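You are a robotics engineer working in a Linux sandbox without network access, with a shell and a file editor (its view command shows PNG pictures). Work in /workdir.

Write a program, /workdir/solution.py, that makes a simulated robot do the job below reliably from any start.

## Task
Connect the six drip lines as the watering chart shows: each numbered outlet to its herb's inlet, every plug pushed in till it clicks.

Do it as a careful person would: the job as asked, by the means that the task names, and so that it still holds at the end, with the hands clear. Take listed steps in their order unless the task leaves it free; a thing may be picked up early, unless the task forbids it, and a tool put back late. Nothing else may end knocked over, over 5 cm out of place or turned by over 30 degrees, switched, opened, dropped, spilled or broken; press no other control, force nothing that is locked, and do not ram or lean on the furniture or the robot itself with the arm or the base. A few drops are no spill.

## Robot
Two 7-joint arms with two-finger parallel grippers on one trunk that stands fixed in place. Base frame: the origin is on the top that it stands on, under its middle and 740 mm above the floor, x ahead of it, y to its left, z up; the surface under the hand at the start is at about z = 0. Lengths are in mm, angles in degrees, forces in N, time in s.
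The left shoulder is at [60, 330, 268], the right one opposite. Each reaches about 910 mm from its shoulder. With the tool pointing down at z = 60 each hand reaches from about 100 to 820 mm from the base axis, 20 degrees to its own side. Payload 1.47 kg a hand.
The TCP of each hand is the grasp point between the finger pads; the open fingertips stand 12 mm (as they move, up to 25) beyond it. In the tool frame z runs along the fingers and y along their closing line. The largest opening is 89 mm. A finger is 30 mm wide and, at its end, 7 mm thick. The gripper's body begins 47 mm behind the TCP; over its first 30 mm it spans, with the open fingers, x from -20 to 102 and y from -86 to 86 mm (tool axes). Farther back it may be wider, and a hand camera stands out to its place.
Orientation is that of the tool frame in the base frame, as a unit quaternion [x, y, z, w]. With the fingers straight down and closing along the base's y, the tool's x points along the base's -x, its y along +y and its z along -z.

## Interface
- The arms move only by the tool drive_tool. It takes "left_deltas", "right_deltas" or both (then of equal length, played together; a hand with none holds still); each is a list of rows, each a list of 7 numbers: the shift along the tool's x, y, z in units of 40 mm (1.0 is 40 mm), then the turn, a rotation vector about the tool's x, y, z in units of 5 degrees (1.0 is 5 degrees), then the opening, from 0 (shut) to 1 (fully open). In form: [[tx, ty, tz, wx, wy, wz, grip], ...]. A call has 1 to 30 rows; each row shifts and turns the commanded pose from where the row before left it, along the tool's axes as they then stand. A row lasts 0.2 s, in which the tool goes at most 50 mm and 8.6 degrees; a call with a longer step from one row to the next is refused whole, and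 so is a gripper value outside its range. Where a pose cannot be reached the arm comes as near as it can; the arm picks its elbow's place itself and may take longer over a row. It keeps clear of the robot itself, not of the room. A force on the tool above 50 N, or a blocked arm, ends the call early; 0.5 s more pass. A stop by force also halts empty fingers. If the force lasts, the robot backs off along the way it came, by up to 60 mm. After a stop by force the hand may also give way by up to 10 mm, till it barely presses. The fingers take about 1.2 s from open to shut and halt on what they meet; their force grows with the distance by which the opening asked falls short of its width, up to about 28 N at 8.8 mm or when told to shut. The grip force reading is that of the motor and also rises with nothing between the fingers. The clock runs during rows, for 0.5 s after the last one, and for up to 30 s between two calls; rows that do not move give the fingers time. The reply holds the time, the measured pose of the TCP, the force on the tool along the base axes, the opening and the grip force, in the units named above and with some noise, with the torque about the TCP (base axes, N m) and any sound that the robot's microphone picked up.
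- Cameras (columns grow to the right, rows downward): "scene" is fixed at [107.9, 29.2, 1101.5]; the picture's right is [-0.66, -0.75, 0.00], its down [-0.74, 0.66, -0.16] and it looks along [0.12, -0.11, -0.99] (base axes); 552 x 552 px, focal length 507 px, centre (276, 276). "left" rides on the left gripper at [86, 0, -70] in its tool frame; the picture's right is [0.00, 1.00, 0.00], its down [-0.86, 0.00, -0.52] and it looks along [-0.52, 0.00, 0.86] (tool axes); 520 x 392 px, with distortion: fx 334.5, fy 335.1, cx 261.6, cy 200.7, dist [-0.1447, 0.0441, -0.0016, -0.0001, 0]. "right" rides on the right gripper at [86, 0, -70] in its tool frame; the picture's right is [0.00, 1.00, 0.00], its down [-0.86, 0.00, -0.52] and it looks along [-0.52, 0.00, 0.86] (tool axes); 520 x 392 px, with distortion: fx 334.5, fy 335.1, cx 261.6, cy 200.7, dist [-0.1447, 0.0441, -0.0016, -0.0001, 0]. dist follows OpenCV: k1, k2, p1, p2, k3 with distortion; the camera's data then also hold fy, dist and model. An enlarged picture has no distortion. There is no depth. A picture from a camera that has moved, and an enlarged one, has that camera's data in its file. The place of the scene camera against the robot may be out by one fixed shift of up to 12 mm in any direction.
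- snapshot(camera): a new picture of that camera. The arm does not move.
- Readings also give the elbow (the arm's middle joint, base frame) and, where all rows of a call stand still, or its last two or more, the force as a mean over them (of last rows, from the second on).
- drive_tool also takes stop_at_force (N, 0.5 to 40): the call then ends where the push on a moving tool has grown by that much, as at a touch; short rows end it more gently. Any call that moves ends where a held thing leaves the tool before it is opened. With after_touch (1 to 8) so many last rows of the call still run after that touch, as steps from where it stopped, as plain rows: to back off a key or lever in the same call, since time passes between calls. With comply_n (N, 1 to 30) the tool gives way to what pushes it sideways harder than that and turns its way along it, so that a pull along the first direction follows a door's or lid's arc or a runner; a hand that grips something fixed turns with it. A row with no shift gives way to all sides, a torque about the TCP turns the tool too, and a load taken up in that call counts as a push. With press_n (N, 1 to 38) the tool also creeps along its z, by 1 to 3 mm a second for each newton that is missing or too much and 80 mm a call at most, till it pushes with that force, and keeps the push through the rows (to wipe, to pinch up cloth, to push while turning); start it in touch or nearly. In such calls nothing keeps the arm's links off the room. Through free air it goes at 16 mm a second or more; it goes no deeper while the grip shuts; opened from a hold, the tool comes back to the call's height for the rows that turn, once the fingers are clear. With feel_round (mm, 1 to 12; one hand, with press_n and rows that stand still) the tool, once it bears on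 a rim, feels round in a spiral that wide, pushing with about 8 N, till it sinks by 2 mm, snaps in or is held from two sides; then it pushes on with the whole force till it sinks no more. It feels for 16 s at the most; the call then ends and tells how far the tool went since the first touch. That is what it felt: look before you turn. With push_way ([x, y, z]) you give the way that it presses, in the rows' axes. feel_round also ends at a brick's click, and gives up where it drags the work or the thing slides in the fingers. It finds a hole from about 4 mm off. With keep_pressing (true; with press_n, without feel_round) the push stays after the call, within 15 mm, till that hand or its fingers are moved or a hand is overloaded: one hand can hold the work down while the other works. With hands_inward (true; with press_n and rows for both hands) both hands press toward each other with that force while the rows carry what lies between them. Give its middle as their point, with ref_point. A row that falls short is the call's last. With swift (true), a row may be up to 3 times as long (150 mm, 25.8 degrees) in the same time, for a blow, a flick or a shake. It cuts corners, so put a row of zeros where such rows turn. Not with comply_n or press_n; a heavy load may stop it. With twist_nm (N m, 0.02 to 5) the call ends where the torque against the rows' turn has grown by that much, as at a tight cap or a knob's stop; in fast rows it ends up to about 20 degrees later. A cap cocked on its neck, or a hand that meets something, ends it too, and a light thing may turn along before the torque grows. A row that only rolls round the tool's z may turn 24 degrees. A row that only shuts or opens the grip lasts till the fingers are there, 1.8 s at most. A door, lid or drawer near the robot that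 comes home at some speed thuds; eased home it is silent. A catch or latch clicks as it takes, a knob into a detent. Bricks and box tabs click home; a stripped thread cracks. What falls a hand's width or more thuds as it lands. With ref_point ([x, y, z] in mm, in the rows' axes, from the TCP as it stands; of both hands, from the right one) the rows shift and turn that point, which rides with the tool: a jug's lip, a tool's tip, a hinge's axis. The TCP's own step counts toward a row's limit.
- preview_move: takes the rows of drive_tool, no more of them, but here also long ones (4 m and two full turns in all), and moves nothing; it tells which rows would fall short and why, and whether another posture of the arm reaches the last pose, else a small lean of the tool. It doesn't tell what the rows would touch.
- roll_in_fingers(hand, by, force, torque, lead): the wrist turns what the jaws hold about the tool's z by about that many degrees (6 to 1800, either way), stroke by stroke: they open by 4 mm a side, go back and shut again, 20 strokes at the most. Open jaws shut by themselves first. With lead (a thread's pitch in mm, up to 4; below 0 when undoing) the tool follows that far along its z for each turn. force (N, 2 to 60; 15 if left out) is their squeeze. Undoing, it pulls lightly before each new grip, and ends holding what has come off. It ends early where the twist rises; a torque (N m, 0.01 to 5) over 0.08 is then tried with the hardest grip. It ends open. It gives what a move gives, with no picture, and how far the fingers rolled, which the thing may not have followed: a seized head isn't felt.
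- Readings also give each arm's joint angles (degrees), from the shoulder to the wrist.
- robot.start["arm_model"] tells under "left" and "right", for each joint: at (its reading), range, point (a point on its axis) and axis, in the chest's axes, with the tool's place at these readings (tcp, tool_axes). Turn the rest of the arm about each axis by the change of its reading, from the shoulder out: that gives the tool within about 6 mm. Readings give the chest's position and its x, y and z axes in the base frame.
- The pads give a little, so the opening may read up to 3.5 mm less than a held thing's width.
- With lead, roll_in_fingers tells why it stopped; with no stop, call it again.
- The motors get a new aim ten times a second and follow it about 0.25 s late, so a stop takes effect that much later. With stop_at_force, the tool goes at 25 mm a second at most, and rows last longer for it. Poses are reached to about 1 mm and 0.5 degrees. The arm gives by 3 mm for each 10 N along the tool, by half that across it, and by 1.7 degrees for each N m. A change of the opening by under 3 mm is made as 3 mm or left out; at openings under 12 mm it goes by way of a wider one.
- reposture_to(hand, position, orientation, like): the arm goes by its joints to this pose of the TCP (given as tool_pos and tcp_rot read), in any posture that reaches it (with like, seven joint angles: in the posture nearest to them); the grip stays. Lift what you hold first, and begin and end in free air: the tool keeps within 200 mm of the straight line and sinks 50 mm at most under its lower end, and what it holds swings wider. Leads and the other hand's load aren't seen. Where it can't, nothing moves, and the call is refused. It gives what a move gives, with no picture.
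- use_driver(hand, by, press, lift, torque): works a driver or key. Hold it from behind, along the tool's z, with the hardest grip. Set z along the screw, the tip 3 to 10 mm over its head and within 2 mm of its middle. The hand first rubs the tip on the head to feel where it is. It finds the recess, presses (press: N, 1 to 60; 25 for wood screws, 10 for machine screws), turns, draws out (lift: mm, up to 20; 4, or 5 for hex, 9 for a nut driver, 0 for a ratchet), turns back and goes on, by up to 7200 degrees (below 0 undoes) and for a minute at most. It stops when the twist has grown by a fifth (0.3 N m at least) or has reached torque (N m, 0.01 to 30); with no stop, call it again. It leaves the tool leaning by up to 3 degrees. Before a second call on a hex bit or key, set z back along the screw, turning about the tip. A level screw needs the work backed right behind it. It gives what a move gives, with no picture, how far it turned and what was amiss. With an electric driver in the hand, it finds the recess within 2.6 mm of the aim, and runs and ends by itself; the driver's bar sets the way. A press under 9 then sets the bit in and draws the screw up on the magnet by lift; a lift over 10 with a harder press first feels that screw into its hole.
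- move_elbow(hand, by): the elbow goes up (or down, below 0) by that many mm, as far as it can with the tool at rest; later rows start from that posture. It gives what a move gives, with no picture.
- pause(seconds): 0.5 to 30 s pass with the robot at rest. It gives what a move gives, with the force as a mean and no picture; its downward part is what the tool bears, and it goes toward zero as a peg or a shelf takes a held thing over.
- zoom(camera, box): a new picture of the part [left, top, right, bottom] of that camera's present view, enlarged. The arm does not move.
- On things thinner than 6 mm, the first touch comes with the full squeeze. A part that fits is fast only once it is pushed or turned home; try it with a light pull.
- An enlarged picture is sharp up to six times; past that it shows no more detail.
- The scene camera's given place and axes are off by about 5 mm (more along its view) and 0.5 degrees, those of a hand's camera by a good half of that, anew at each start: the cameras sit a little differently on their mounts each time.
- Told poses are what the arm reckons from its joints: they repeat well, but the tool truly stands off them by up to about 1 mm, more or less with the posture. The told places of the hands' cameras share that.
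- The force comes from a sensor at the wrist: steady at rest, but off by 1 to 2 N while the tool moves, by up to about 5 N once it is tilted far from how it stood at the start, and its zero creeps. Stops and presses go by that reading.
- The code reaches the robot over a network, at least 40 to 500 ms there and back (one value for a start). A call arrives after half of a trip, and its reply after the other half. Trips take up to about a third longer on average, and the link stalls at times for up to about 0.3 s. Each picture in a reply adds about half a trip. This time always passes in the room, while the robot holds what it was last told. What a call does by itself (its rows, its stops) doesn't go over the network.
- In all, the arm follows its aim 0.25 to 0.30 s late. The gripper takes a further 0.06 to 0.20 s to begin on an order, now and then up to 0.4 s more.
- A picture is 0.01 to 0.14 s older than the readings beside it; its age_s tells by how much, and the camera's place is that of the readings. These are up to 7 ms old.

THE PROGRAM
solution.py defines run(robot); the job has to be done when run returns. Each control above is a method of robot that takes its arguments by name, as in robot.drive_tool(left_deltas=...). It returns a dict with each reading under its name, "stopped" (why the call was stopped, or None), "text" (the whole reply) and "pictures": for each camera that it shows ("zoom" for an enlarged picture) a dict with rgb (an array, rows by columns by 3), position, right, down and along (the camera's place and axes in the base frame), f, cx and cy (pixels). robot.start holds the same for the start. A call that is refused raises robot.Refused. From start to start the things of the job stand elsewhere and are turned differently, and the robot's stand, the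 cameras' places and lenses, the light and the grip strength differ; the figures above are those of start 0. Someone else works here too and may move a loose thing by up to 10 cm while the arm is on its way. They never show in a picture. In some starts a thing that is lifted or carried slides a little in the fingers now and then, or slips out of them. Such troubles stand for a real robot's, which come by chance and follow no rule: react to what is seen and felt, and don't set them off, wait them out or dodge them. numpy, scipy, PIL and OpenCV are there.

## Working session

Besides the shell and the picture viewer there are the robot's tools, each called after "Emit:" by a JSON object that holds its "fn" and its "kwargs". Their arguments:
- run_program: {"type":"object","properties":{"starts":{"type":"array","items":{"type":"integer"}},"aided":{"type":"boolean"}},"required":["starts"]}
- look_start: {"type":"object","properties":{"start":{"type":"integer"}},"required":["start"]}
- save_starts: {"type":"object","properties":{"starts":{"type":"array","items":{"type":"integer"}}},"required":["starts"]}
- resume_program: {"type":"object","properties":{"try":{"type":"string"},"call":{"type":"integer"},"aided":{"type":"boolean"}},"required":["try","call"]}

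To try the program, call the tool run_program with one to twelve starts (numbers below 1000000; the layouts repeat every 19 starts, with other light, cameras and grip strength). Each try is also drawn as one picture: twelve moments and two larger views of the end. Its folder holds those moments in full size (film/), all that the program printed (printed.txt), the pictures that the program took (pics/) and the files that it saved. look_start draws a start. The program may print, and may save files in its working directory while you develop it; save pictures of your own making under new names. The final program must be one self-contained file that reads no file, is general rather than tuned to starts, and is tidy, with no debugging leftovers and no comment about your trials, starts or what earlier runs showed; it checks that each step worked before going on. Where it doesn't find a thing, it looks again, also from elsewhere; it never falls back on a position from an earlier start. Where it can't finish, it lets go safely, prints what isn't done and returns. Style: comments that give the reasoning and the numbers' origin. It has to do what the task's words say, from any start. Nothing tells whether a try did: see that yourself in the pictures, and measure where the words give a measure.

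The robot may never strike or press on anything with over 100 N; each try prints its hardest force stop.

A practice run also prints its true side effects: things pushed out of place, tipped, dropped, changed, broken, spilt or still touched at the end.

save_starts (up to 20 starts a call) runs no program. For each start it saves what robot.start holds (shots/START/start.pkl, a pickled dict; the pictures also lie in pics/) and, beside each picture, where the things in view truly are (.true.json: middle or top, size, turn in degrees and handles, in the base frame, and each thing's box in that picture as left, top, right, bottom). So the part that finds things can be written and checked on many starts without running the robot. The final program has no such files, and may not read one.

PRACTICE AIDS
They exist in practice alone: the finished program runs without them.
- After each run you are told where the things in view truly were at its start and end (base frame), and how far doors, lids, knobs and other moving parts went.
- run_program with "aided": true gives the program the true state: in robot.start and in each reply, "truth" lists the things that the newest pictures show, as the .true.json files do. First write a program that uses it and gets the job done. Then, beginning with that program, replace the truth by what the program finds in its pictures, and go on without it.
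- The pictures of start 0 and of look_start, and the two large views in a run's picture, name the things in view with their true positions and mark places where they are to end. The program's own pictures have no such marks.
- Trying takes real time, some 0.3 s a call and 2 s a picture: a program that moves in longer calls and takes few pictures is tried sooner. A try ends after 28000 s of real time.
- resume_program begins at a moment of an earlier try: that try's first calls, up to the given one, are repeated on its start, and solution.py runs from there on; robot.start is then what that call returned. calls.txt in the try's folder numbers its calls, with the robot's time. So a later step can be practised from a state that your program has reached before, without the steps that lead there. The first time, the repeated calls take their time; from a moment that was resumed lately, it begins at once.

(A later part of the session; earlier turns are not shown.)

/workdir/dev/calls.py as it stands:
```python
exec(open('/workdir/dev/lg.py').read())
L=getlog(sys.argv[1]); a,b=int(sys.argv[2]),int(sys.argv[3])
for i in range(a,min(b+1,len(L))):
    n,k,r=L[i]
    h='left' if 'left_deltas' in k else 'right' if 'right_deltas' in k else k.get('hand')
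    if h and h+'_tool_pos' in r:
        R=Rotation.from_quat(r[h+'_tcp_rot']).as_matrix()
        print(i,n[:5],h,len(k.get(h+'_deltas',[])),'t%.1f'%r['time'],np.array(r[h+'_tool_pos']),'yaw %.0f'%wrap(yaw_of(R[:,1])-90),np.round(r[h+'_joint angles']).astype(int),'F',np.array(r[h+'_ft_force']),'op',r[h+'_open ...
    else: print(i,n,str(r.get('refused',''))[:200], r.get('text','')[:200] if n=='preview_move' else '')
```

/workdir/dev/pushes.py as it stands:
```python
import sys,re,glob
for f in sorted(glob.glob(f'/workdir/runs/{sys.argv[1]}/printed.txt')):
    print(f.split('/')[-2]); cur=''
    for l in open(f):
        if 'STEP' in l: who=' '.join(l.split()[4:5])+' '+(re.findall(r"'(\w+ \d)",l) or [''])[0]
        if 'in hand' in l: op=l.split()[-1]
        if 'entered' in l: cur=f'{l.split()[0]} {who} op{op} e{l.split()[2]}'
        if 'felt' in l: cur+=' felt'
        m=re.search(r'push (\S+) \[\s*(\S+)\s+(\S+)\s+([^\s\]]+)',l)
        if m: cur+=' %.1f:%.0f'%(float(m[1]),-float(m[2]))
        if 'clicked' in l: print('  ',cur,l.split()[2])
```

View /workdir/runs/017_start0/film.png

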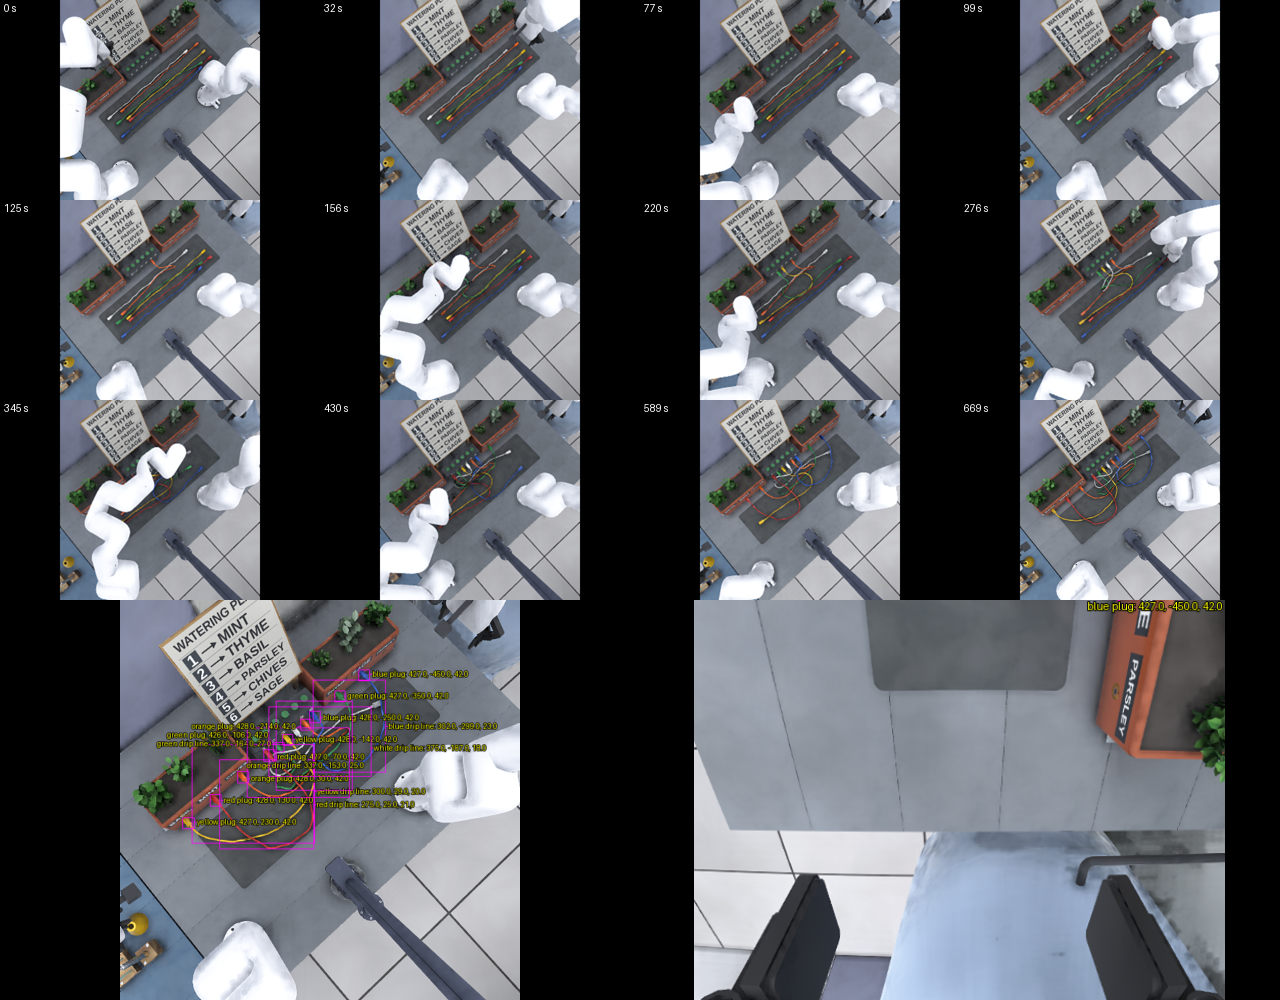

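```bash
cd /workdir && sed -n '/^\[42[0-9]\]/,$p' runs/017_start0/printed.txt | grep -v "   push" | cut -c1-200 | head -24; python3 dev/calls.py 017_start0 430 441 | cut -c1-200; echo; python3 dev/calls.py 017_start0 236 247 | cut -c1-200; grep -E "^\[(3[0-9]|4[0-4]|2[34][0-9])\]" runs/017_start0/printed.txt | grep -v "   push"| cut -c1-200
```

```text
[420] shut 14.4 [ 1.1 -0.6  4.2] None
[424] in hand [ 0.9 -0.1  0.4] tip [ 0.9 -0.5  0.4] yaw -0.9 pitch 0.1 roll 20.8 clarity 2.78 opening 14.4
[424] ring [ 0.3 -0.4  0.7] clarity 2.03 [  33.7  -10.1  -18.6  162.3  -18.8   18.6 -147.4]
[426] entered 4.8 [ 4.8 -0.1 -0.5] [-2.3 -0.1 -0.9] False
[431] heard snap
[432] clicked True depth 13.0 [13.   0.2 -0.8] [-2.5 -1.2 -4.2]
[435] seated? inlet 1 from the left yellow [0.3 0.2 0.4] clarity 3.58
[438] Trying again: the right arm fell short.
[440] Trying again: the right arm fell short.
[442] Trying again: the right arm fell short.
[444] Trying again: the right arm fell short.
[446] Trying again: the right arm fell short.
[448] Trying again: the right arm fell short.
[450] Trying again: the right arm fell short.
[451] Not done: no plug is in inlet 6 from the left.
                                                                                                                                                                                                        
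430 drive left 2 t639.3 [410.7 230.4  64.4] yaw 0 [  35   -6  -20  158  -14   19 -151] F [-11.4  -0.2   2.9] op 14.4  
431 drive left 2 t640.3 [413.1 230.8  64.3] yaw 0 [  35   -5  -21  158  -13   19 -153] F [-11.3  -0.3   1.4] op 14.4 snap 
432 drive left 1 t641.1 [412.9 230.9  64.1] yaw 1 [  35   -6  -21  158  -13   18 -153] F [-2.4 -1.1 -4.5] op 14.4  
433 drive left 1 t643.1 [412.9 230.9  64.1] yaw 1 [  35   -5  -21  158  -13   18 -153] F [0. 0. 0.] op 21.1  
434 drive left 4 t644.5 [404.7 230.6 116.2] yaw 0 [  34  -18  -18  158  -16   30 -150] F [-0.1  0.2 -0.3] op 21.1  
435 zoom  
436 drive left 21 t649.8 [279.5 402.7 331.7] yaw 90 [ -2 -50 -10 139  -8  91 -98] F [ 0.   0.  -0.2] op 21.1  
437 drive right 8 t652.8 [ 294.  -483.3  358.4] yaw -90 [ 66 -35 -83  98 175 -95  77] F [ 0.4 -0.7 -0.3] op 88.8  
438 drive right 1 t653.6 [ 294.  -483.4  358.1] yaw -90 [ 66 -35 -83  98 175 -95  77] F [ 0.6 -0.7 -0.5] op 88.8  
439 drive right 4 t655.0 [ 298.1 -478.9  360.4] yaw -90 [ 67 -35 -82  97 175 -95  78] F [ 0.7 -1.1 -0.2] op 88.8  
440 drive right 1 t655.8 [ 298.1 -478.9  360.3] yaw -90 [ 67 -35 -82  97 175 -95  78] F [ 0.8 -1.1 -0.1] op 88.8  
441 drive right 4 t657.2 [ 299.6 -477.1  360.3] yaw -90 [ 68 -35 -83  97 175 -95  79] F [ 0.4 -0.8 -0.3] op 88.8  

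236 drive left 2 t354.6 [ 411.  -248.6   66.1] yaw -0 [  42   52   29   74  -36   58 -101] F [-9.3  1.  -0.4] op 14.9  
237 drive left 2 t355.6 [ 411.9 -248.7   66.2] yaw -0 [  42   52   29   74  -36   58 -101] F [-10.7   1.7   0.3] op 14.9  
238 drive left 2 t356.7 [ 414.8 -249.    65.8] yaw 0 [  43   52   28   73  -36   59 -101] F [-10.6   1.2   0.4] op 14.9 snap 
239 drive left 1 t357.5 [ 414.7 -248.8   65.7] yaw 0 [  42   52   28   74  -36   58 -100] F [-6.1 -2.2 -2. ] op 14.4  
240 drive left 1 t359.1 [ 414.8 -248.8   65.7] yaw 0 [  42   52   28   74  -36   58 -100] F [-0.3  0.  -0.2] op 21.1  
241 drive left 4 t360.6 [ 409.9 -247.   116.5] yaw 0 [  42   47   30   73  -34   63 -102] F [-0.4  0.1 -0.1] op 21.1  
242 zoom  
243 drive left 21 t365.9 [276.2 402.  329.4] yaw 90 [  -5  -51   -8  140   -6   91 -100] F [-0.1 -0.2 -0.3] op 21.1  
244 drive left 1 t366.8 [279.7 402.1 332.7] yaw 90 [  -5  -50   -8  139   -6   91 -100] F [-0.2  0.  -0.5] op 21.1  
245 drive right 8 t370.0 [ 293.2 -482.8  358.6] yaw -90 [ 66 -35 -83  98 175 -95  77] F [ 0.3 -0.3 -0.4] op 88.3  
246 drive right 1 t370.8 [ 293.3 -483.   358.6] yaw -90 [ 66 -35 -83  98 175 -95  77] F [ 0.1 -0.4 -0.5] op 88.3  
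247 drive right 4 t372.2 [ 297.3 -478.2  362.4] yaw -90 [ 67 -35 -82  97 175 -95  79] F [ 0.5  0.  -0.2] op 88.3  
[33] loose -1 r(224,-505|-87 0.98 0.00) o(342,-503|-87 0.99 0.00) y(277,-502|-87 0.99 0.00) g(236,-435|-104 0.97 0.64) b(213,-412|-80 0.99 0.49) w(351,-418|-87 0.84 0.62)
[33] STEP t=65 31.4 white [345. 192.   9.] ('outlet 2 from the left', 'left', False)
[36] close [345.1 192.7  10. ] yaw 90.5 pitch 0.5 roll 0.4 clarity 3.88 crowding 0.00
[39] pick [345.3 193.2   8.7] yaw 90.9 pitch 0.2 roll 0.2 clarity 3.64 lean 0 [ 18.7  -5.7  13.2 153.9 -12.2  37.3 -47.6]
[41]    down 0.6 [-0.5 -0.1  0.9] True
[42] short 0.6 [0.  0.2 1.3] [ 0.  -0.3  0.1]
[43] shut 15.1 [-2.6  1.   8.2] None
[44] Trying again: the white plug is not in the fingers.
[231] entered 3.8 [ 3.8 -0.5 -0.3] [-2.   1.  -0.5] False
[238] heard snap
[239] clicked True depth 14.2 [14.2 -0.4 -0.4] [-5.9 -2.6 -2.2]
[242] seated? outlet 6 from the left blue [0.4 1.2 0.7] clarity 3.65
[246] Trying again: the right arm fell short.
```

```bash
cd /workdir && python3 dev/pushes.py '017*' | cut -c1-190
```

```text
017_start0
   [65] orange outlet 5 op16.1 e4.5 4.5:2 6.0:4 8.1:4 8.9:6 10.6:10 12.7:9 14.8:10 True
   [94] green outlet 2 op14.9 e4.0 4.0:1 5.9:4 7.7:4 8.5:7 9.4:8 10.0:11 13.0:10 True
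   [123] yellow outlet 3 op14.4 e3.9 3.9:3 4.6:6 5.5:10 7.8:10 8.4:13 9.1:17 9.6:22 13.5:15 True
   [154] white outlet 4 op14.4 e4.9 4.9:2 5.4:5 6.9:6 8.9:6 9.3:9 9.8:12 10.4:14 10.6:16 11.3:18 14.6:17 True
   [194] red outlet 1 op15.1 e3.5 3.5:5 3.9:7 6.2:8 7.1:12 7.6:14 8.2:18 11.6:17 True
   [231] blue outlet 6 op14.9 e3.8 3.8:2 5.6:3 8.0:4 8.7:6 9.8:8 10.2:9 11.1:10 14.2:10 True
   [272] green inlet 4 op14.4 e4.6 4.6:2 5.8:4 8.2:4 9.5:8 11.5:9 13.3:9 True
   [301] orange inlet 3 op16.1 e4.3 4.3:1 5.2:5 6.4:6 8.8:7 9.2:11 10.0:12 10.2:16 10.7:21 11.0:22 11.3:28 12.1:30 18.4:22 True
   [343] blue inlet 5 op14.4 e3.9 3.9:3 6.7:3 8.0:4 9.5:7 10.6:10 13.7:9 True
   [385] red inlet 2 op14.9 e3.9 3.9:1 6.0:7 6.4:5 8.5:12 9.2:14 10.0:18 11.3:18 14.1:16 True
   [426] yellow inlet 1 op14.4 e4.8 4.8:2 6.8:3 8.4:7 9.1:8 10.8:12 13.1:11 True
017_start1
   [50] white outlet 2 op14.8 e4.7 4.7:0 5.4:4 5.3:8 5.3:12 False
   [59] white outlet 2 op14.8 e5.4 5.4:0 7.6:2 7.7:7 7.7:10 7.7:16 7.7:20 7.8:22 8.2:26 8.7:28 9.4:32 11.0:33 12.7:34 13.2:35 15.9:35 18.8:34 20.4:35 25.1:32 False
   [109] orange outlet 5 op14.4 e3.8 3.8:4 6.1:4 7.0:7 7.9:9 10.4:10 11.9:10 True
   [137] white outlet 2 op14.4 e4.5 4.5:1 5.4:2 7.1:6 9.4:5 9.9:9 10.3:12 10.9:15 11.4:18 15.8:14 True
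   [167] green outlet 4 op14.8 e3.7 3.7:3 4.6:4 7.5:3 8.3:6 9.8:9 11.9:9 14.0:10 True
   [196] yellow outlet 3 op14.8 e3.7 3.7:2 5.2:5 7.1:6 9.7:8 10.4:10 12.7:11 14.7:11 True
   [232] red outlet 1 op14.4 e4.2 4.2:2 6.0:3 7.7:4 9.2:7 10.1:9 11.3:11 13.6:11 True
   [286] blue outlet 6 op14.4 e4.1 4.1:1 5.8:4 8.0:5 8.7:7 9.2:8 10.1:11 13.4:10 True
   [314] orange inlet 3 op14.8 e3.5 3.5:3 4.8:4 7.3:6 8.3:9 9.4:12 10.8:13 13.6:14 True
   [343] red inlet 2 op14.8 e4.1 4.1:3 6.6:3 8.0:5 9.2:7 11.0:10 12.9:10 True
   [429] white inlet 4 op14.8 e3.6 3.6:4 6.5:3 7.8:5 8.7:7 11.2:9 12.6:8 True
   [456] blue inlet 5 op14.4 e4.0 4.0:2 5.3:5 7.4:5 8.1:10 9.0:14 11.5:14 12.7:13 True
   [487] yellow inlet 1 op14.4 e4.1 4.1:0 5.5:3 7.7:4 9.2:6 10.5:9 12.6:9 14.6:11 True
   [576] green inlet 6 op15.2 e4.0 4.0:2 4.0:7 6.3:7 9.9:7 10.1:9 11.3:13 11.9:17 13.1:18 16.1:18 True
017_start2
   [54] orange outlet 5 op14.8 e4.5 4.5:1 5.8:5 6.4:7 9.0:8 9.1:12 10.1:15 10.7:19 11.3:21 15.4:18 True
   [86] white outlet 2 op15.2 e3.9 3.9:5 6.0:4 7.3:6 8.2:11 8.8:14 10.3:15 12.8:14 True
   [115] yellow outlet 3 op14.4 e3.8 3.8:3 5.0:4 7.3:5 7.8:8 8.7:10 10.9:11 12.6:11 True
   [158] green outlet 4 op16.0 e4.2 4.2:1 5.9:4 8.3:4 9.4:7 10.0:11 11.1:14 13.5:12 15.4:14 True
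   [194] blue outlet 6 op15.2 e3.7 3.7:3 5.1:4 6.5:6 7.5:8 8.3:11 10.7:11 12.5:12 True
   [231] red outlet 1 op15.2 e3.8 3.8:2 6.3:3 7.2:5 8.0:8 9.1:10 10.4:12 12.8:12 True
   [266] orange inlet 3 op14.0 e4.9 4.9:2 6.0:4 7.8:5 8.7:8 9.8:13 10.8:16 13.2:14 True
   [321] white inlet 4 op14.0 e2.7 2.7:4 4.6:6 5.1:10 6.4:11 7.2:17 7.4:19 7.5:25 7.5:28 7.7:31 9.4:32 13.7:29 13.9:33 15.4:34 19.9:31 True
   [358] blue inlet 5 op14.0 e4.0 4.0:3 4.1:8 7.6:5 8.5:8 9.8:11 13.4:6 True
   [421] yellow inlet 1 op15.2 e4.7 4.7:0 6.0:3 7.4:5 10.3:7 10.6:9 11.7:15 12.3:18 14.9:16 16.7:19 True
   [491] green inlet 6 op14.8 e4.1 4.1:3 5.1:5 5.9:7 8.0:8 9.2:13 9.7:15 12.2:13 14.1:16 True
017_start4
   [48] white outlet 2 op14.4 e4.4 4.4:1 4.8:5 7.8:4 9.2:6 10.2:10 12.1:11 13.8:11 True
   [112] orange outlet 5 op15.8 e4.7 4.7:3 6.2:3 8.2:5 9.1:7 10.1:10 13.6:9 True
   [145] green outlet 4 op15.1 e3.7 3.7:2 4.9:6 7.1:6 7.9:9 8.5:11 8.7:14 9.5:18 9.7:20 13.8:17 True
   [177] yellow outlet 6 op14.8 e4.1 4.1:2 5.0:5 5.8:8 8.3:7 8.7:11 8.9:13 9.6:16 10.0:18 14.2:15 True
   [216] red outlet 3 op14.4 e4.3 4.3:3 5.0:6 5.6:8 7.6:8 8.1:12 8.8:16 9.5:18 9.9:22 13.3:19 True
   [255] blue inlet 2 op15.1 e4.6 4.6:1 6.5:3 8.1:4 9.4:6 10.6:9 12.4:9 14.5:10 True
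   [293] blue outlet 1 op14.0 e4.4 4.4:1 5.1:4 6.6:6 9.1:6 9.6:10 10.2:12 10.5:14 15.0:12 True
   [353] orange inlet 3 op14.4 e4.0 4.0:3 4.7:5 6.7:6 7.6:9 8.2:13 9.0:17 9.5:20 12.9:17 True
   [389] yellow inlet 5 op14.8 e3.5 3.5:2 4.3:6 7.3:5 8.5:10 8.9:12 9.7:15 12.4:14 14.1:15 True
   [434] red inlet 1 op15.1 e4.5 4.5:2 6.0:4 8.0:6 9.0:7 9.8:12 10.4:14 12.4:15 14.6:18 True
   [465] green inlet 6 op14.4 e4.4 4.4:2 5.8:4 8.1:5 8.9:10 10.1:12 12.5:12 14.2:13 True
017_start6
   [65] orange outlet 5 op14.7 e4.5 4.5:2 5.9:4 8.2:4 8.7:7 9.8:10 11.4:12 13.9:12 True
   [95] green outlet 2 op15.2 e3.8 3.8:2 4.8:6 6.2:8 8.2:8 9.1:12 9.6:16 10.2:19 14.3:16 True
   [126] yellow outlet 3 op15.2 e3.1 3.1:3 5.5:4 6.8:6 8.0:9 8.7:12 10.1:12 12.7:12 True
   [167] blue outlet 4 op15.2 e4.3 4.3:2 6.7:3 7.4:6 8.3:9 9.4:10 12.8:11 True
   [197] white outlet 1 op14.7 e3.1 3.1:3 4.4:5 5.0:7 7.3:9 7.6:10 8.2:13 8.8:16 8.8:18 9.3:21 13.5:18 True
   [237] red inlet 5 op14.7 e3.8 3.8:2 4.3:4 6.0:7 8.2:7 8.8:12 9.3:14 10.2:16 10.6:20 14.5:18 True
   [300] green inlet 4 op14.5 e3.2 3.2:4 4.4:6 7.0:5 7.6:11 8.3:15 8.7:17 12.4:14 True
   [375] red outlet 6 op14.5 e4.5 4.5:2 4.8:4 7.4:5 8.5:8 9.3:11 10.1:14 12.4:15 13.9:15 True
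   [434] orange inlet 3 op14.7 e2.5 2.5:5 2.7:10 6.7:6 8.0:9 8.9:11 9.4:16 12.0:13 True
   [462] white inlet 2 op14.7 e4.2 4.2:3 4.9:6 7.7:7 8.1:10 9.1:15 9.6:18 10.0:22 12.7:15 True
   [495] blue inlet 6 op14.7 e4.1 4.1:1 5.1:4 6.0:7 8.3:7 8.8:10 9.5:14 10.4:18 11.0:21 15.0:16 True
   [528] yellow inlet 1 op14.0 e4.0 4.0:3 6.9:4 7.8:6 8.9:10 10.0:12 12.8:12 True
017_start8
   [140] orange outlet 2 op14.3 e3.2 3.2:4 3.3:9 7.1:5 8.1:8 9.2:10 11.0:11 13.2:12 True
   [169] yellow outlet 5 op14.7 e3.8 3.8:2 5.2:5 8.0:7 8.5:10 9.6:12 12.2:13 13.9:14 True
   [207] blue outlet 4 op15.2 e3.8 3.8:3 5.0:4 7.3:4 8.3:8 9.0:10 9.6:13 13.7:10 True
   [249] green outlet 3 op16.1 e3.7 3.7:2 4.8:5 7.2:5 8.1:9 8.5:12 9.5:15 13.3:12 True
   [288] white outlet 6 op14.7 e0.8 0.8:7 3.6:6 4.6:7 5.2:11 False
   [299] white outlet 6 op14.1 e3.0 3.0:3 4.8:4 5.6:6 8.6:6 8.9:9 9.8:13 10.2:14 10.6:16 10.9:20 10.9:22 10.9:25 11.1:28 11.3:32 17.7:26 True
   [346] red outlet 1 op14.3 e-2.1 -2.1:0 -2.4:5 -1.9:8 2.1:6 2.5:8 3.6:11 False
   [357] red outlet 1 op14.3 e2.5 2.5:5 4.8:6 5.3:8 6.0:10 False
   [366] red outlet 1 op14.1 e3.3 felt 10.6:7 11.2:12 13.5:13 True
   [428] yellow inlet 3 op14.3 e4.6 4.6:2 6.4:2 8.9:4 10.1:6 11.0:10 13.8:9 15.4:11 True
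   [456] red inlet 2 op14.3 e4.3 4.3:2 4.5:5 6.2:7 8.2:8 9.1:12 9.9:16 10.8:21 14.8:16 True
   [550] orange inlet 4 op14.3 e3.5 3.5:2 5.1:5 7.2:5 8.5:8 9.2:12 11.3:13 13.8:13 True
   [582] white inlet 5 op15.6 e3.7 3.7:2 5.0:4 6.9:6 8.8:6 9.9:12 10.8:14 11.3:18 11.5:22 15.1:17 True
   [619] blue inlet 6 op14.1 e4.0 4.0:4 5.0:5 7.4:7 8.4:10 9.0:12 9.7:16 13.6:14 True
```

```bash
cd /workdir && python3 dev/calls.py 017_start0 41 46 | cut -c1-260;  python3 dev/calls.py 017_start6 41 46 | cut -c1-260; grep -E "^\[(3[3-9]|[4-8][0-9])\]" runs/017_start1/printed.txt | cut -c1-170;  grep -E "^\[(3[3-9]|[4-7][0-9])\]" runs/017_start8/printed.txt | cut -c1-170
```

```text
41 drive left 8 t76.8 [345.7 181.4  29.5] yaw 91 [ 18   1  13 154 -16  31 -44] F [-0.5 -0.1  0.9] op 21.1  stopped in row 8 (left hand): the force on the tool changed by as much as was asked; the commanded pose now li
42 drive left 1 t77.6 [345.5 181.3  30.2] yaw 91 [ 18   1  13 154 -16  31 -44] F [ 0.  -0.3  0.1] op 21.1  
43 drive left 1 t79.0 [346.1 181.   33.2] yaw 91 [ 18   0  13 154 -16  32 -45] F [-2.6  1.   8.2] op 15.1  
44 drive left 3 t79.9 [345.5 180.9  70.8] yaw 91 [ 19  -7  13 154 -10  39 -49] F [-0.1 -0.3  0.3] op 0.0  stopped in row 3 (left hand): the held thing left the tool; the commanded pose is now the measured one
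45 drive left 1 t81.3 [345.4 181.   70.7] yaw 91 [ 19  -7  13 154 -10  39 -49] F [-0.2 -0.3  0.1] op 20.9  
46 drive left 4 t82.7 [345.7 172.6 120.1] yaw 91 [ 20 -14  13 150  -6  49 -52] F [ 0.1 -0.3  0.1] op 20.9  
41 drive left 8 t71.3 [356.9 355.9  29.3] yaw 90 [ 22  -6 -26 163 -29  25 -66] F [-0.7 -0.1  0.6] op 20.5  stopped in row 8 (left hand): the force on the tool changed by as much as was asked; the commanded pose now li
42 drive left 1 t72.2 [357.3 356.3  30.7] yaw 90 [ 22  -6 -26 163 -29  25 -66] F [ 0.1 -0.3 -0.2] op 20.7  
43 drive left 1 t73.7 [357.4 356.1  32.4] yaw 90 [ 22  -7 -26 163 -29  26 -66] F [-0.7  0.   5.7] op 15.6  
44 drive left 3 t74.7 [356.6 356.3  70.3] yaw 90 [ 22 -16 -24 162 -28  36 -68] F [ 0.1 -0.2 -0.2] op 0.0  stopped in row 3 (left hand): the held thing left the tool; the commanded pose is now the measured one
45 drive left 1 t76.0 [357.  356.2  70.7] yaw 90 [ 22 -16 -24 162 -28  36 -68] F [ 0.   0.  -0.2] op 20.7  
46 drive left 4 t77.5 [356.4 348.2 119.9] yaw 90 [ 23 -26 -22 159 -25  48 -69] F [ 0.1 -0.3 -0.3] op 20.7  
[35] close [373.  279.8   9.4] yaw 89.9 pitch 0.0 roll 0.5 clarity 4.17 crowding 0.00
[38] pick [372.8 280.3   8. ] yaw 89.7 pitch 0.6 roll 0.5 clarity 3.82 lean 0 [ 24.8  -7.8 -10.  156.6 -19.5  35.  -58.7]
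[40]    down 1.5 [0.4 0.  0.8] True
[41] short 1.5 [-0.1 -0.2  2.4] [ 0.1 -0.2  0.3]
[42] shut 14.8 [-1.2  0.   5.7] None
[46] in hand [ 2.8  0.7 -0.5] tip [ 2.7  1.7 -0.3] yaw 2.1 pitch 0.4 roll -15.8 clarity 3.28 opening 14.8
[48] in hand [ 0.6 -0.2 -0.3] tip [ 0.6 -0.2 -0.2] yaw 0.1 pitch 0.2 roll -16.8 clarity 3.26 opening 14.8
[48] ring [-0.9  0.5  1.1] clarity 2.15 [  41.5   11.7    5.8  134.5  -17.4   27.9 -118.1]
[50] entered 4.7 [ 4.7  1.4 -0.6] [-0.2  0.4  0.1] False
[50]    push 4.7 [-0.3  0.1 -0.1] [-0.   0.5 -0.4] [ 4.7  1.4 -0.6]
[51]    push 5.4 [-3.5 -0.4  0.5] [0.  0.1 0.4] [ 5.4 -0.  -0.3]
[52]    push 5.3 [-7.6  0.1  2.1] [-0.3 -0.   0.2] [ 5.3  0.  -0.4]
[53]    push 5.3 [-12.1   0.4   2.7] [ 0.2  0.3 -0. ] [ 5.3 -0.  -0.4]
[53] corrected 3.4
[54] clicked False depth 8.9 [ 8.9  0.  -2.4] [-5.  -0.1 -0.5]
[57] in hand [-1.6 -0.   0.5] tip [-1.7 -0.   0.9] yaw -0.0 pitch 0.9 roll -16.2 clarity 3.08 opening 14.8
[57] ring [-1.4  0.5  1.3] clarity 2.21 [  41.6   11.     6.4  134.9  -18.    28.8 -117. ]
[59] entered 5.4 [5.4 1.7 0.3] [-0.2  0.6  0.1] False
[59]    push 5.4 [-0.4  0.3 -0.2] [ 0.1  0.  -0.2] [5.4 1.7 0.3]
[60]    push 7.6 [-2.5  0.6  0.2] [-0.   0.3 -0.2] [ 7.6  1.5 -0.6]
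[61]    push 7.7 [-6.9  0.7  1.9] [-0.1 -0.1  0.3] [ 7.7  1.4 -0.6]
[62]    push 7.7 [-10.1   1.5   1.7] [-0.1  0.2  0.1] [ 7.7  1.4 -0.6]
[63]    push 7.7 [-15.6   2.2   4.1] [-0.1  0.4  0.2] [ 7.7  1.3 -0.8]
[64]    push 7.7 [-20.    1.8   3.8] [-0.3  0.4  0.2] [ 7.7  1.3 -0.8]
[65]    push 7.8 [-22.    1.3   2.8] [ 0.2  0.2 -0. ] [ 7.8  1.4 -0.9]
[66]    push 8.2 [-26.2   1.8   2.3] [-0.2  0.3  0.4] [ 8.2  1.6 -1.6]
[67]    push 8.7 [-28.1   1.4   2.1] [-0.2  0.5  0.2] [ 8.7  1.9 -2.3]
[68]    push 9.4 [-31.5   1.3   2.1] [0.  0.2 0.1] [ 9.4  1.9 -2.5]
[69]    push 11.0 [-32.7   1.1   0.6] [ 0.1 -0.1 -0.2] [11.   2.3 -2.8]
[70]    push 12.7 [-34.3   2.2   2.2] [-0.2  0.2 -0.1] [12.7  2.2 -2.8]
[71]    push 13.2 [-35.4   0.3   0.6] [0.  0.  0.2] [13.2  2.1 -2.8]
[72]    push 15.9 [-34.8   0.    0.5] [0.  0.  0.2] [15.9  2.1 -2.9]
[73]    push 18.8 [-33.6  -0.5  -1. ] [ 0.2  0.  -0.1] [18.8  2.  -2.5]
[74]    push 20.4 [-35.1   0.4   0.6] [ 0.1  0.  -0.1] [20.4  2.3 -2.7]
[75]    push 25.1 [-32.2  -0.4  -1.1] [-0.1 -0.2  0.2] [25.1  2.1 -2.2]
[77] clicked False depth 25.2 [25.2  3.8  3.9] [-5.1 -0.2 -1.9]
[80] in hand [-6.9  0.3  0.1] tip [-6.9  0.8 -0.4] yaw 1.2 pitch -1.3 roll -28.7 clarity 1.93 opening 13.7
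[82] in hand [-8.9 -0.1  0.2] tip [-9.3 -0.1 -4.4] yaw -0.0 pitch -10.5 roll -25.7 clarity 2.18 opening 13.7
[84] in hand [-3.7 -0.3  0.1] tip [-3.8 -0.8 -1.4] yaw -1.1 pitch -3.7 roll -27.8 clarity 2.59 opening 13.7
[86] Trying again: the white plug sits badly in the fingers.
[35] close [369.8 281.2   9.6] yaw 90.3 pitch -0.0 roll 0.3 clarity 3.89 crowding 0.00
[38] pick [369.5 281.4   8.8] yaw 90.1 pitch 0.2 roll 0.7 clarity 3.49 lean 0 [ 24.9  -8.2 -10.1 157.1 -19.8  34.9 -58.2]
[40]    down 1.0 [0.1 0.1 0. ] True
[41] short 1.0 [0.6 0.4 0.8] [ 0.3 -0.2  0.2]
[42] shut 16.1 [ 0.1  0.1 -0.1] None
[46] in hand [-4.6  0.4  0.1] tip [-4.6  0.2 -0.5] yaw -0.4 pitch -1.3 roll -24.3 clarity 2.98 opening 14.1
[48] in hand [-0.5  0.3  0.1] tip [-0.5  0.1 -0.1] yaw -0.5 pitch -0.4 roll -21.8 clarity 3.06 opening 14.1
[50] Trying again: the white plug sits badly in the fingers.
[56] loose -1 r(221,-415|-87 0.99 0.00) o(332,-393|-87 0.99 0.00) y(276,-404|-87 0.99 0.00) g(318,-322|-87 0.97 0.67) b(248,-333|-87 0.99 0.00) w(374,-275|-80 0.95 0.00)
[56] STEP t=103 35.5 orange [ 332. -393.    9.] ('outlet 5 from the left', 'right', False)
[58] close [ 330.7 -390.5   10.1] yaw -90.2 pitch 0.3 roll 0.4 clarity 3.11 crowding 0.00
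[61] pick [ 330.7 -391.     9.2] yaw -90.3 pitch 0.7 roll 0.4 clarity 3.23 lean 0 [ 38.1 -25.8 -48.9 165.5 -47.5  41.  -58.6]
[63]    down 0.1 [-0.3  0.   0.2] True
[64] short 0.1 [-0.2  0.6  0.9] [-0.1 -0.1  0.1]
[65] shut 16.1 [0.1 0.1 0.4] None
[69] in hand [-2.9  0.1  0.2] tip [-3.  -0.8 -1. ] yaw -2.1 pitch -2.9 roll 23.5 clarity 2.27 opening 14.3
[71] in hand [-2.9 -0.5  0.6] tip [-2.9 -0.7 -0.2] yaw -0.6 pitch -1.8 roll 29.6 clarity 2.58 opening 14.3
[73] in hand [ 0.4 -0.3  0.1] tip [ 0.4 -0.2  0.1] yaw 0.0 pitch 0.1 roll 28.8 clarity 2.69 opening 14.3
[75] Trying again: the orange plug sits badly in the fingers.
```

```bash
cd /workdir && grep -h "in hand" runs/017*/printed.txt | cut -c1-140 | awk '{$1=$1};1'
```

```text
[63] in hand [0.5 0.2 0.3] tip [0.5 0. 1. ] yaw -0.4 pitch 1.6 roll 1.5 clarity 2.55 opening 16.1
[92] in hand [0.4 0.4 0.2] tip [0.4 1. 0.1] yaw 1.2 pitch -0.0 roll -21.6 clarity 2.09 opening 14.9
[121] in hand [-0.9 -0. 0.6] tip [-0.9 0.2 0.4] yaw 0.5 pitch -0.5 roll -22.2 clarity 2.49 opening 14.4
[152] in hand [ 2. -0.2 -0.2] tip [ 2. -0.3 -0.5] yaw -0.3 pitch -0.6 roll 21.6 clarity 3.01 opening 14.4
[192] in hand [-1.5 0.8 -0.1] tip [-1.5 1.5 -0.3] yaw 1.5 pitch -0.4 roll -12.5 clarity 2.55 opening 15.1
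[229] in hand [ 0.7 -0.4 -0.5] tip [ 0.7 -1.1 -0.3] yaw -1.6 pitch 0.4 roll 15.2 clarity 2.50 opening 14.9
[270] in hand [-1.3 -0.1 0.1] tip [-1.3 -0.9 0.3] yaw -1.9 pitch 0.5 roll 26.7 clarity 2.30 opening 14.4
[299] in hand [ 0.7 0. -0.6] tip [ 0.7 0.1 -1.2] yaw 0.3 pitch -1.4 roll -0.9 clarity 2.55 opening 16.1
[341] in hand [0.6 0.5 0.2] tip [ 0.6 -0. 0.7] yaw -1.2 pitch 1.0 roll -24.7 clarity 2.14 opening 14.4
[383] in hand [ 0.2 -0.1 0.5] tip [ 0.2 -0.7 0.6] yaw -1.5 pitch 0.3 roll 16.7 clarity 2.60 opening 14.9
[424] in hand [ 0.9 -0.1 0.4] tip [ 0.9 -0.5 0.4] yaw -0.9 pitch 0.1 roll 20.8 clarity 2.78 opening 14.4
[46] in hand [ 2.8 0.7 -0.5] tip [ 2.7 1.7 -0.3] yaw 2.1 pitch 0.4 roll -15.8 clarity 3.28 opening 14.8
[48] in hand [ 0.6 -0.2 -0.3] tip [ 0.6 -0.2 -0.2] yaw 0.1 pitch 0.2 roll -16.8 clarity 3.26 opening 14.8
[57] in hand [-1.6 -0. 0.5] tip [-1.7 -0. 0.9] yaw -0.0 pitch 0.9 roll -16.2 clarity 3.08 opening 14.8
[80] in hand [-6.9 0.3 0.1] tip [-6.9 0.8 -0.4] yaw 1.2 pitch -1.3 roll -28.7 clarity 1.93 opening 13.7
[82] in hand [-8.9 -0.1 0.2] tip [-9.3 -0.1 -4.4] yaw -0.0 pitch -10.5 roll -25.7 clarity 2.18 opening 13.7
[84] in hand [-3.7 -0.3 0.1] tip [-3.8 -0.8 -1.4] yaw -1.1 pitch -3.7 roll -27.8 clarity 2.59 opening 13.7
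[105] in hand [-4.1 -0.1 -1. ] tip [-4.2 -0.9 -2.2] yaw -1.8 pitch -2.8 roll 21.3 clarity 2.56 opening 14.4
[107] in hand [ 1.1 -0.3 -0.5] tip [ 1.1 -0.5 0. ] yaw -0.5 pitch 1.3 roll 20.5 clarity 2.65 opening 14.4
[135] in hand [ 1.9 -0.4 0.6] tip [1.9 0.2 0.5] yaw 1.4 pitch -0.3 roll -15.1 clarity 2.45 opening 14.4
[165] in hand [ 0.4 0.5 -0.2] tip [ 0.4 1.4 -0.2] yaw 2.1 pitch 0.1 roll -16.5 clarity 2.40 opening 14.8
[194] in hand [-0.4 0.3 0.1] tip [-0.4 0.8 0.1] yaw 1.2 pitch 0.1 roll -20.8 clarity 2.75 opening 14.8
[230] in hand [-1.1 0.1 0.2] tip [-1.1 -0.7 0.4] yaw -1.8 pitch 0.4 roll 26.4 clarity 2.65 opening 14.4
[284] in hand [-0. -0.1 1. ] tip [-0. -0.7 1. ] yaw -1.3 pitch 0.1 roll 24.8 clarity 2.53 opening 14.4
[312] in hand [0.3 0.1 0.6] tip [ 0.3 -0.6 0.3] yaw -1.5 pitch -0.7 roll 28.2 clarity 2.30 opening 14.8
[341] in hand [-0. 0.1 0.1] tip [-0. -0.5 0.2] yaw -1.4 pitch 0.3 roll 19.4 clarity 2.07 opening 14.8
[381] in hand [-9. -0.6 0.6] tip [-9.2 -1.5 -2.4] yaw -2.1 pitch -6.9 roll 26.4 clarity 2.39 opening 14.1
[383] in hand [ 1.2 0.1 -0.9] tip [ 1.1 -0.4 1.2] yaw -1.0 pitch 4.7 roll 28.4 clarity 2.73 opening 14.1
[427] in hand [-1.7 -0.2 0. ] tip [-1.7 0.7 0.4] yaw 2.0 pitch 0.9 roll -20.8 clarity 2.59 opening 14.8
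[454] in hand [-0.3 0.3 0.7] tip [-0.3 -0.4 0.4] yaw -1.7 pitch -0.7 roll -29.4 clarity 2.25 opening 14.4
[485] in hand [0.6 0.4 0.8] tip [0.5 0.1 0.1] yaw -0.6 pitch -1.6 roll -22.3 clarity 2.52 opening 14.4
[574] in hand [1.9 0.6 0.4] tip [1.9 1.4 0.6] yaw 1.8 pitch 0.4 roll -12.5 clarity 1.99 opening 15.2
[52] in hand [ 0.8 -0.6 0.4] tip [ 0.8 -1.6 0.4] yaw -2.1 pitch -0.1 roll 16.2 clarity 2.94 opening 14.8
[84] in hand [ 0.3 -0.1 0.1] tip [ 0.3 -1. 0.6] yaw -2.1 pitch 0.9 roll 11.2 clarity 3.01 opening 15.2
[113] in hand [0.5 0.2 0.9] tip [0.4 0.2 0.6] yaw 0.1 pitch -0.6 roll -19.7 clarity 2.66 opening 14.4
[156] in hand [ 1.3 0.7 -0.3] tip [1.3 0.8 0. ] yaw 0.3 pitch 0.8 roll 1.7 clarity 2.06 opening 16.0
[192] in hand [-0.2 1.1 0.9] tip [-0.2 2.1 0.8] yaw 2.1 pitch -0.0 roll -10.4 clarity 2.77 opening 15.2
[229] in hand [-0.4 -0.5 -0.2] tip [-0.4 -1.4 -0.4] yaw -2.1 pitch -0.4 roll 11.8 clarity 2.54 opening 15.2
[264] in hand [ 1.4 0.4 -0.3] tip [ 1.4 -0.2 -0. ] yaw -1.5 pitch 0.6 roll 27.1 clarity 2.71 opening 14.0
[315] in hand [ 1.9 -0.1 0.4] tip [ 1.9 0.4 -1.8] yaw 1.2 pitch -5.0 roll -25.9 clarity 2.80 opening 14.0
[317] in hand [ 2.1 -0.2 0.6] tip [ 1.9 -0.4 -2.5] yaw -0.5 pitch -7.1 roll 25.3 clarity 3.10 opening 14.0
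[319] in hand [-2.9 0.4 0.3] tip [-3. 0.1 2.9] yaw -0.6 pitch 5.8 roll 26.3 clarity 3.26 opening 14.0
[356] in hand [ 0.9 -0.2 0.2] tip [0.9 0. 0.3] yaw 0.5 pitch 0.1 roll -26.3 clarity 2.56 opening 14.0
[419] in hand [1.9 0.7 0. ] tip [1.9 1.6 0.3] yaw 1.9 pitch 0.6 roll -13.4 clarity 2.76 opening 15.2
[489] in hand [ 1. -0.1 0.4] tip [ 1. -1. 0.5] yaw -2.0 pitch 0.2 roll 16.1 clarity 2.09 opening 14.8
[46] in hand [-0.2 0.7 1. ] tip [-0.2 1.4 1.1] yaw 1.5 pitch 0.2 roll -18.7 clarity 2.86 opening 14.4
[110] in hand [-0.5 -0.1 0.4] tip [-0.5 -0.2 0.7] yaw -0.2 pitch 0.6 roll -6.4 clarity 2.79 opening 15.8
[143] in hand [-0.6 0. 0.3] tip [-0.6 -0.8 0.4] yaw -2.0 pitch 0.2 roll 12.7 clarity 2.19 opening 15.1
[175] in hand [ 0.2 -0.1 0.5] tip [ 0.2 -0.8 0.6] yaw -1.6 pitch 0.4 roll 15.4 clarity 2.92 opening 14.8
[214] in hand [-0.8 0. 0.6] tip [-0.8 0.5 0.7] yaw 1.1 pitch 0.1 roll -24.1 clarity 2.52 opening 14.4
[253] in hand [ 0.2 1.1 -0.3] tip [ 0.2 2. -0.3] yaw 2.1 pitch 0.2 roll -11.5 clarity 2.29 opening 15.1
[291] in hand [-0.6 0. 0.2] tip [-0.6 -0.4 0.2] yaw -1.0 pitch 0.0 roll 25.2 clarity 2.26 opening 14.0
[351] in hand [-0.4 0.3 0.7] tip [-0.4 0.8 0.6] yaw 1.2 pitch -0.1 roll -25.1 clarity 2.74 opening 14.4
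[387] in hand [0.3 0.2 0.5] tip [ 0.3 -0.7 0.5] yaw -2.1 pitch -0.1 roll 22.3 clarity 2.47 opening 14.8
[432] in hand [0.8 0.9 0.1] tip [0.8 1.8 0.4] yaw 2.1 pitch 0.7 roll -11.8 clarity 2.39 opening 15.1
[463] in hand [-0.2 0.5 0.6] tip [-0.2 -0.2 0. ] yaw -1.6 pitch -1.4 roll -29.7 clarity 1.83 opening 14.4
[63] in hand [ 2. 0.6 -0.1] tip [1.9 1.3 0.2] yaw 1.6 pitch 0.8 roll -15.2 clarity 2.65 opening 14.7
[93] in hand [-0.7 0.5 -0.2] tip [-0.7 1.4 0.2] yaw 2.1 pitch 0.8 roll -12.1 clarity 2.16 opening 15.2
[124] in hand [0.5 0.3 0.4] tip [0.5 1. 0.6] yaw 1.6 pitch 0.4 roll -12.5 clarity 3.08 opening 15.2
[165] in hand [ 0.3 0.8 -0.1] tip [0.3 1.7 0.2] yaw 2.1 pitch 0.5 roll -12.0 clarity 2.76 opening 15.2
[195] in hand [1.4 0.3 0.2] tip [1.4 0.6 0.2] yaw 0.7 pitch 0.1 roll -17.0 clarity 3.20 opening 14.7
[235] in hand [1.6 0.2 0.5] tip [1.6 1. 0.5] yaw 1.6 pitch 0.2 roll -18.0 clarity 2.12 opening 14.7
[298] in hand [0.2 0.2 0.1] tip [0.2 0.1 0. ] yaw -0.2 pitch -0.1 roll -24.9 clarity 1.94 opening 14.5
[347] in hand [-3.9 0.7 0. ] tip [-4. 1.6 -1.9] yaw 2.1 pitch -4.5 roll -26.5 clarity 2.44 opening 14.0
[349] in hand [-0.5 -0.2 0.6] tip [-0.5 0.2 0.1] yaw 0.8 pitch -1.0 roll -26.8 clarity 2.48 opening 14.0
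[373] in hand [1.5 0.2 0.1] tip [1.5 0.7 0.3] yaw 1.2 pitch 0.4 roll -21.1 clarity 2.29 opening 14.5
[432] in hand [-2.1 -0.6 -0.5] tip [-2.1 -0.9 -0.9] yaw -0.8 pitch -0.8 roll 15.2 clarity 2.53 opening 14.7
[460] in hand [-0.5 -0.1 0.1] tip [-0.5 -0.7 -0.9] yaw -1.4 pitch -2.2 roll 19.7 clarity 2.88 opening 14.7
[491] in hand [ 2. 1.1 -0.4] tip [2. 1.6 0.5] yaw 1.2 pitch 2.0 roll -15.1 clarity 2.57 opening 14.7
[493] in hand [ 0. -0.5 -0.2] tip [ 0. -0.5 -0.2] yaw -0.1 pitch 0.0 roll -15.0 clarity 2.61 opening 14.7
[526] in hand [-0.2 -0.1 -0.1] tip [-0.2 -0.6 -0.2] yaw -1.2 pitch -0.2 roll 27.3 clarity 2.73 opening 14.0
[46] in hand [-4.6 0.4 0.1] tip [-4.6 0.2 -0.5] yaw -0.4 pitch -1.3 roll -24.3 clarity 2.98 opening 14.1
[48] in hand [-0.5 0.3 0.1] tip [-0.5 0.1 -0.1] yaw -0.5 pitch -0.4 roll -21.8 clarity 3.06 opening 14.1
[69] in hand [-2.9 0.1 0.2] tip [-3. -0.8 -1. ] yaw -2.1 pitch -2.9 roll 23.5 clarity 2.27 opening 14.3
[71] in hand [-2.9 -0.5 0.6] tip [-2.9 -0.7 -0.2] yaw -0.6 pitch -1.8 roll 29.6 clarity 2.58 opening 14.3
[73] in hand [ 0.4 -0.3 0.1] tip [ 0.4 -0.2 0.1] yaw 0.0 pitch 0.1 roll 28.8 clarity 2.69 opening 14.3
[138] in hand [-1.6 0.8 -0.2] tip [-1.6 1.3 -0.4] yaw 1.2 pitch -0.5 roll -25.5 clarity 2.52 opening 14.3
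[167] in hand [ 0.9 -0.1 0.4] tip [0.9 0.6 0.1] yaw 1.4 pitch -0.7 roll -23.0 clarity 2.52 opening 14.7
[205] in hand [-0.9 0.5 0.2] tip [-0.9 1.3 0. ] yaw 1.9 pitch -0.4 roll -11.7 clarity 2.48 opening 15.2
[247] in hand [-0. 0.2 -0.1] tip [-0.1 -0.1 -0. ] yaw -0.8 pitch 0.2 roll 3.9 clarity 1.69 opening 16.1
[286] in hand [-2.3 0.2 0.4] tip [-2.3 0.6 0.4] yaw 1.0 pitch -0.1 roll -21.3 clarity 2.85 opening 14.7
[295] in hand [ 1.8 -0. -0.4] tip [ 1.7 0.5 -2.3] yaw 1.2 pitch -4.4 roll -24.4 clarity 2.90 opening 14.1
[297] in hand [-1. -0.2 0.6] tip [-1. -0.2 0. ] yaw 0.0 pitch -1.3 roll -23.5 clarity 2.77 opening 14.1
[342] in hand [-5. -0.4 0.5] tip [-5.1 -1.3 -1. ] yaw -2.1 pitch -3.4 roll 23.8 clarity 2.30 opening 14.3
[344] in hand [ 1.7 -0.1 -0.3] tip [ 1.7 -0.7 -0.2] yaw -1.2 pitch 0.3 roll 24.6 clarity 2.64 opening 14.3
[355] in hand [-2.2 0.6 0.4] tip [-2.2 0.8 0.6] yaw 0.4 pitch 0.5 roll 23.2 clarity 2.32 opening 14.3
[364] in hand [-1.8 -0.2 0.3] tip [-1.7 0.6 -0.2] yaw 1.7 pitch -1.1 roll 24.2 clarity 2.47 opening 14.1
[426] in hand [0. 0.4 0.6] tip [ 0. -0. 0.7] yaw -1.1 pitch 0.2 roll 25.9 clarity 2.85 opening 14.3
[454] in hand [-0. 0.3 0.7] tip [-0.1 -0.2 0.8] yaw -1.2 pitch 0.2 roll 22.3 clarity 2.55 opening 14.3
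[548] in hand [-0.7 -0.8 0.3] tip [-0.7 -1.5 0.6] yaw -1.7 pitch 0.8 roll 28.7 clarity 2.40 opening 14.3
[578] in hand [ 2.3 -0.4 -0.1] tip [ 2.2 0. -1.6] yaw 0.9 pitch -3.5 roll -12.9 clarity 2.73 opening 15.6
[580] in hand [-0.5 -0.1 0.3] tip [-0.5 -0.1 -0.2] yaw 0.0 pitch -1.0 roll -11.6 clarity 2.93 opening 15.6
[617] in hand [ 1.5 -0.6 0.1] tip [ 1.5 -1.2 0.2] yaw -1.4 pitch 0.2 roll 28.3 clarity 2.29 opening 14.1
```

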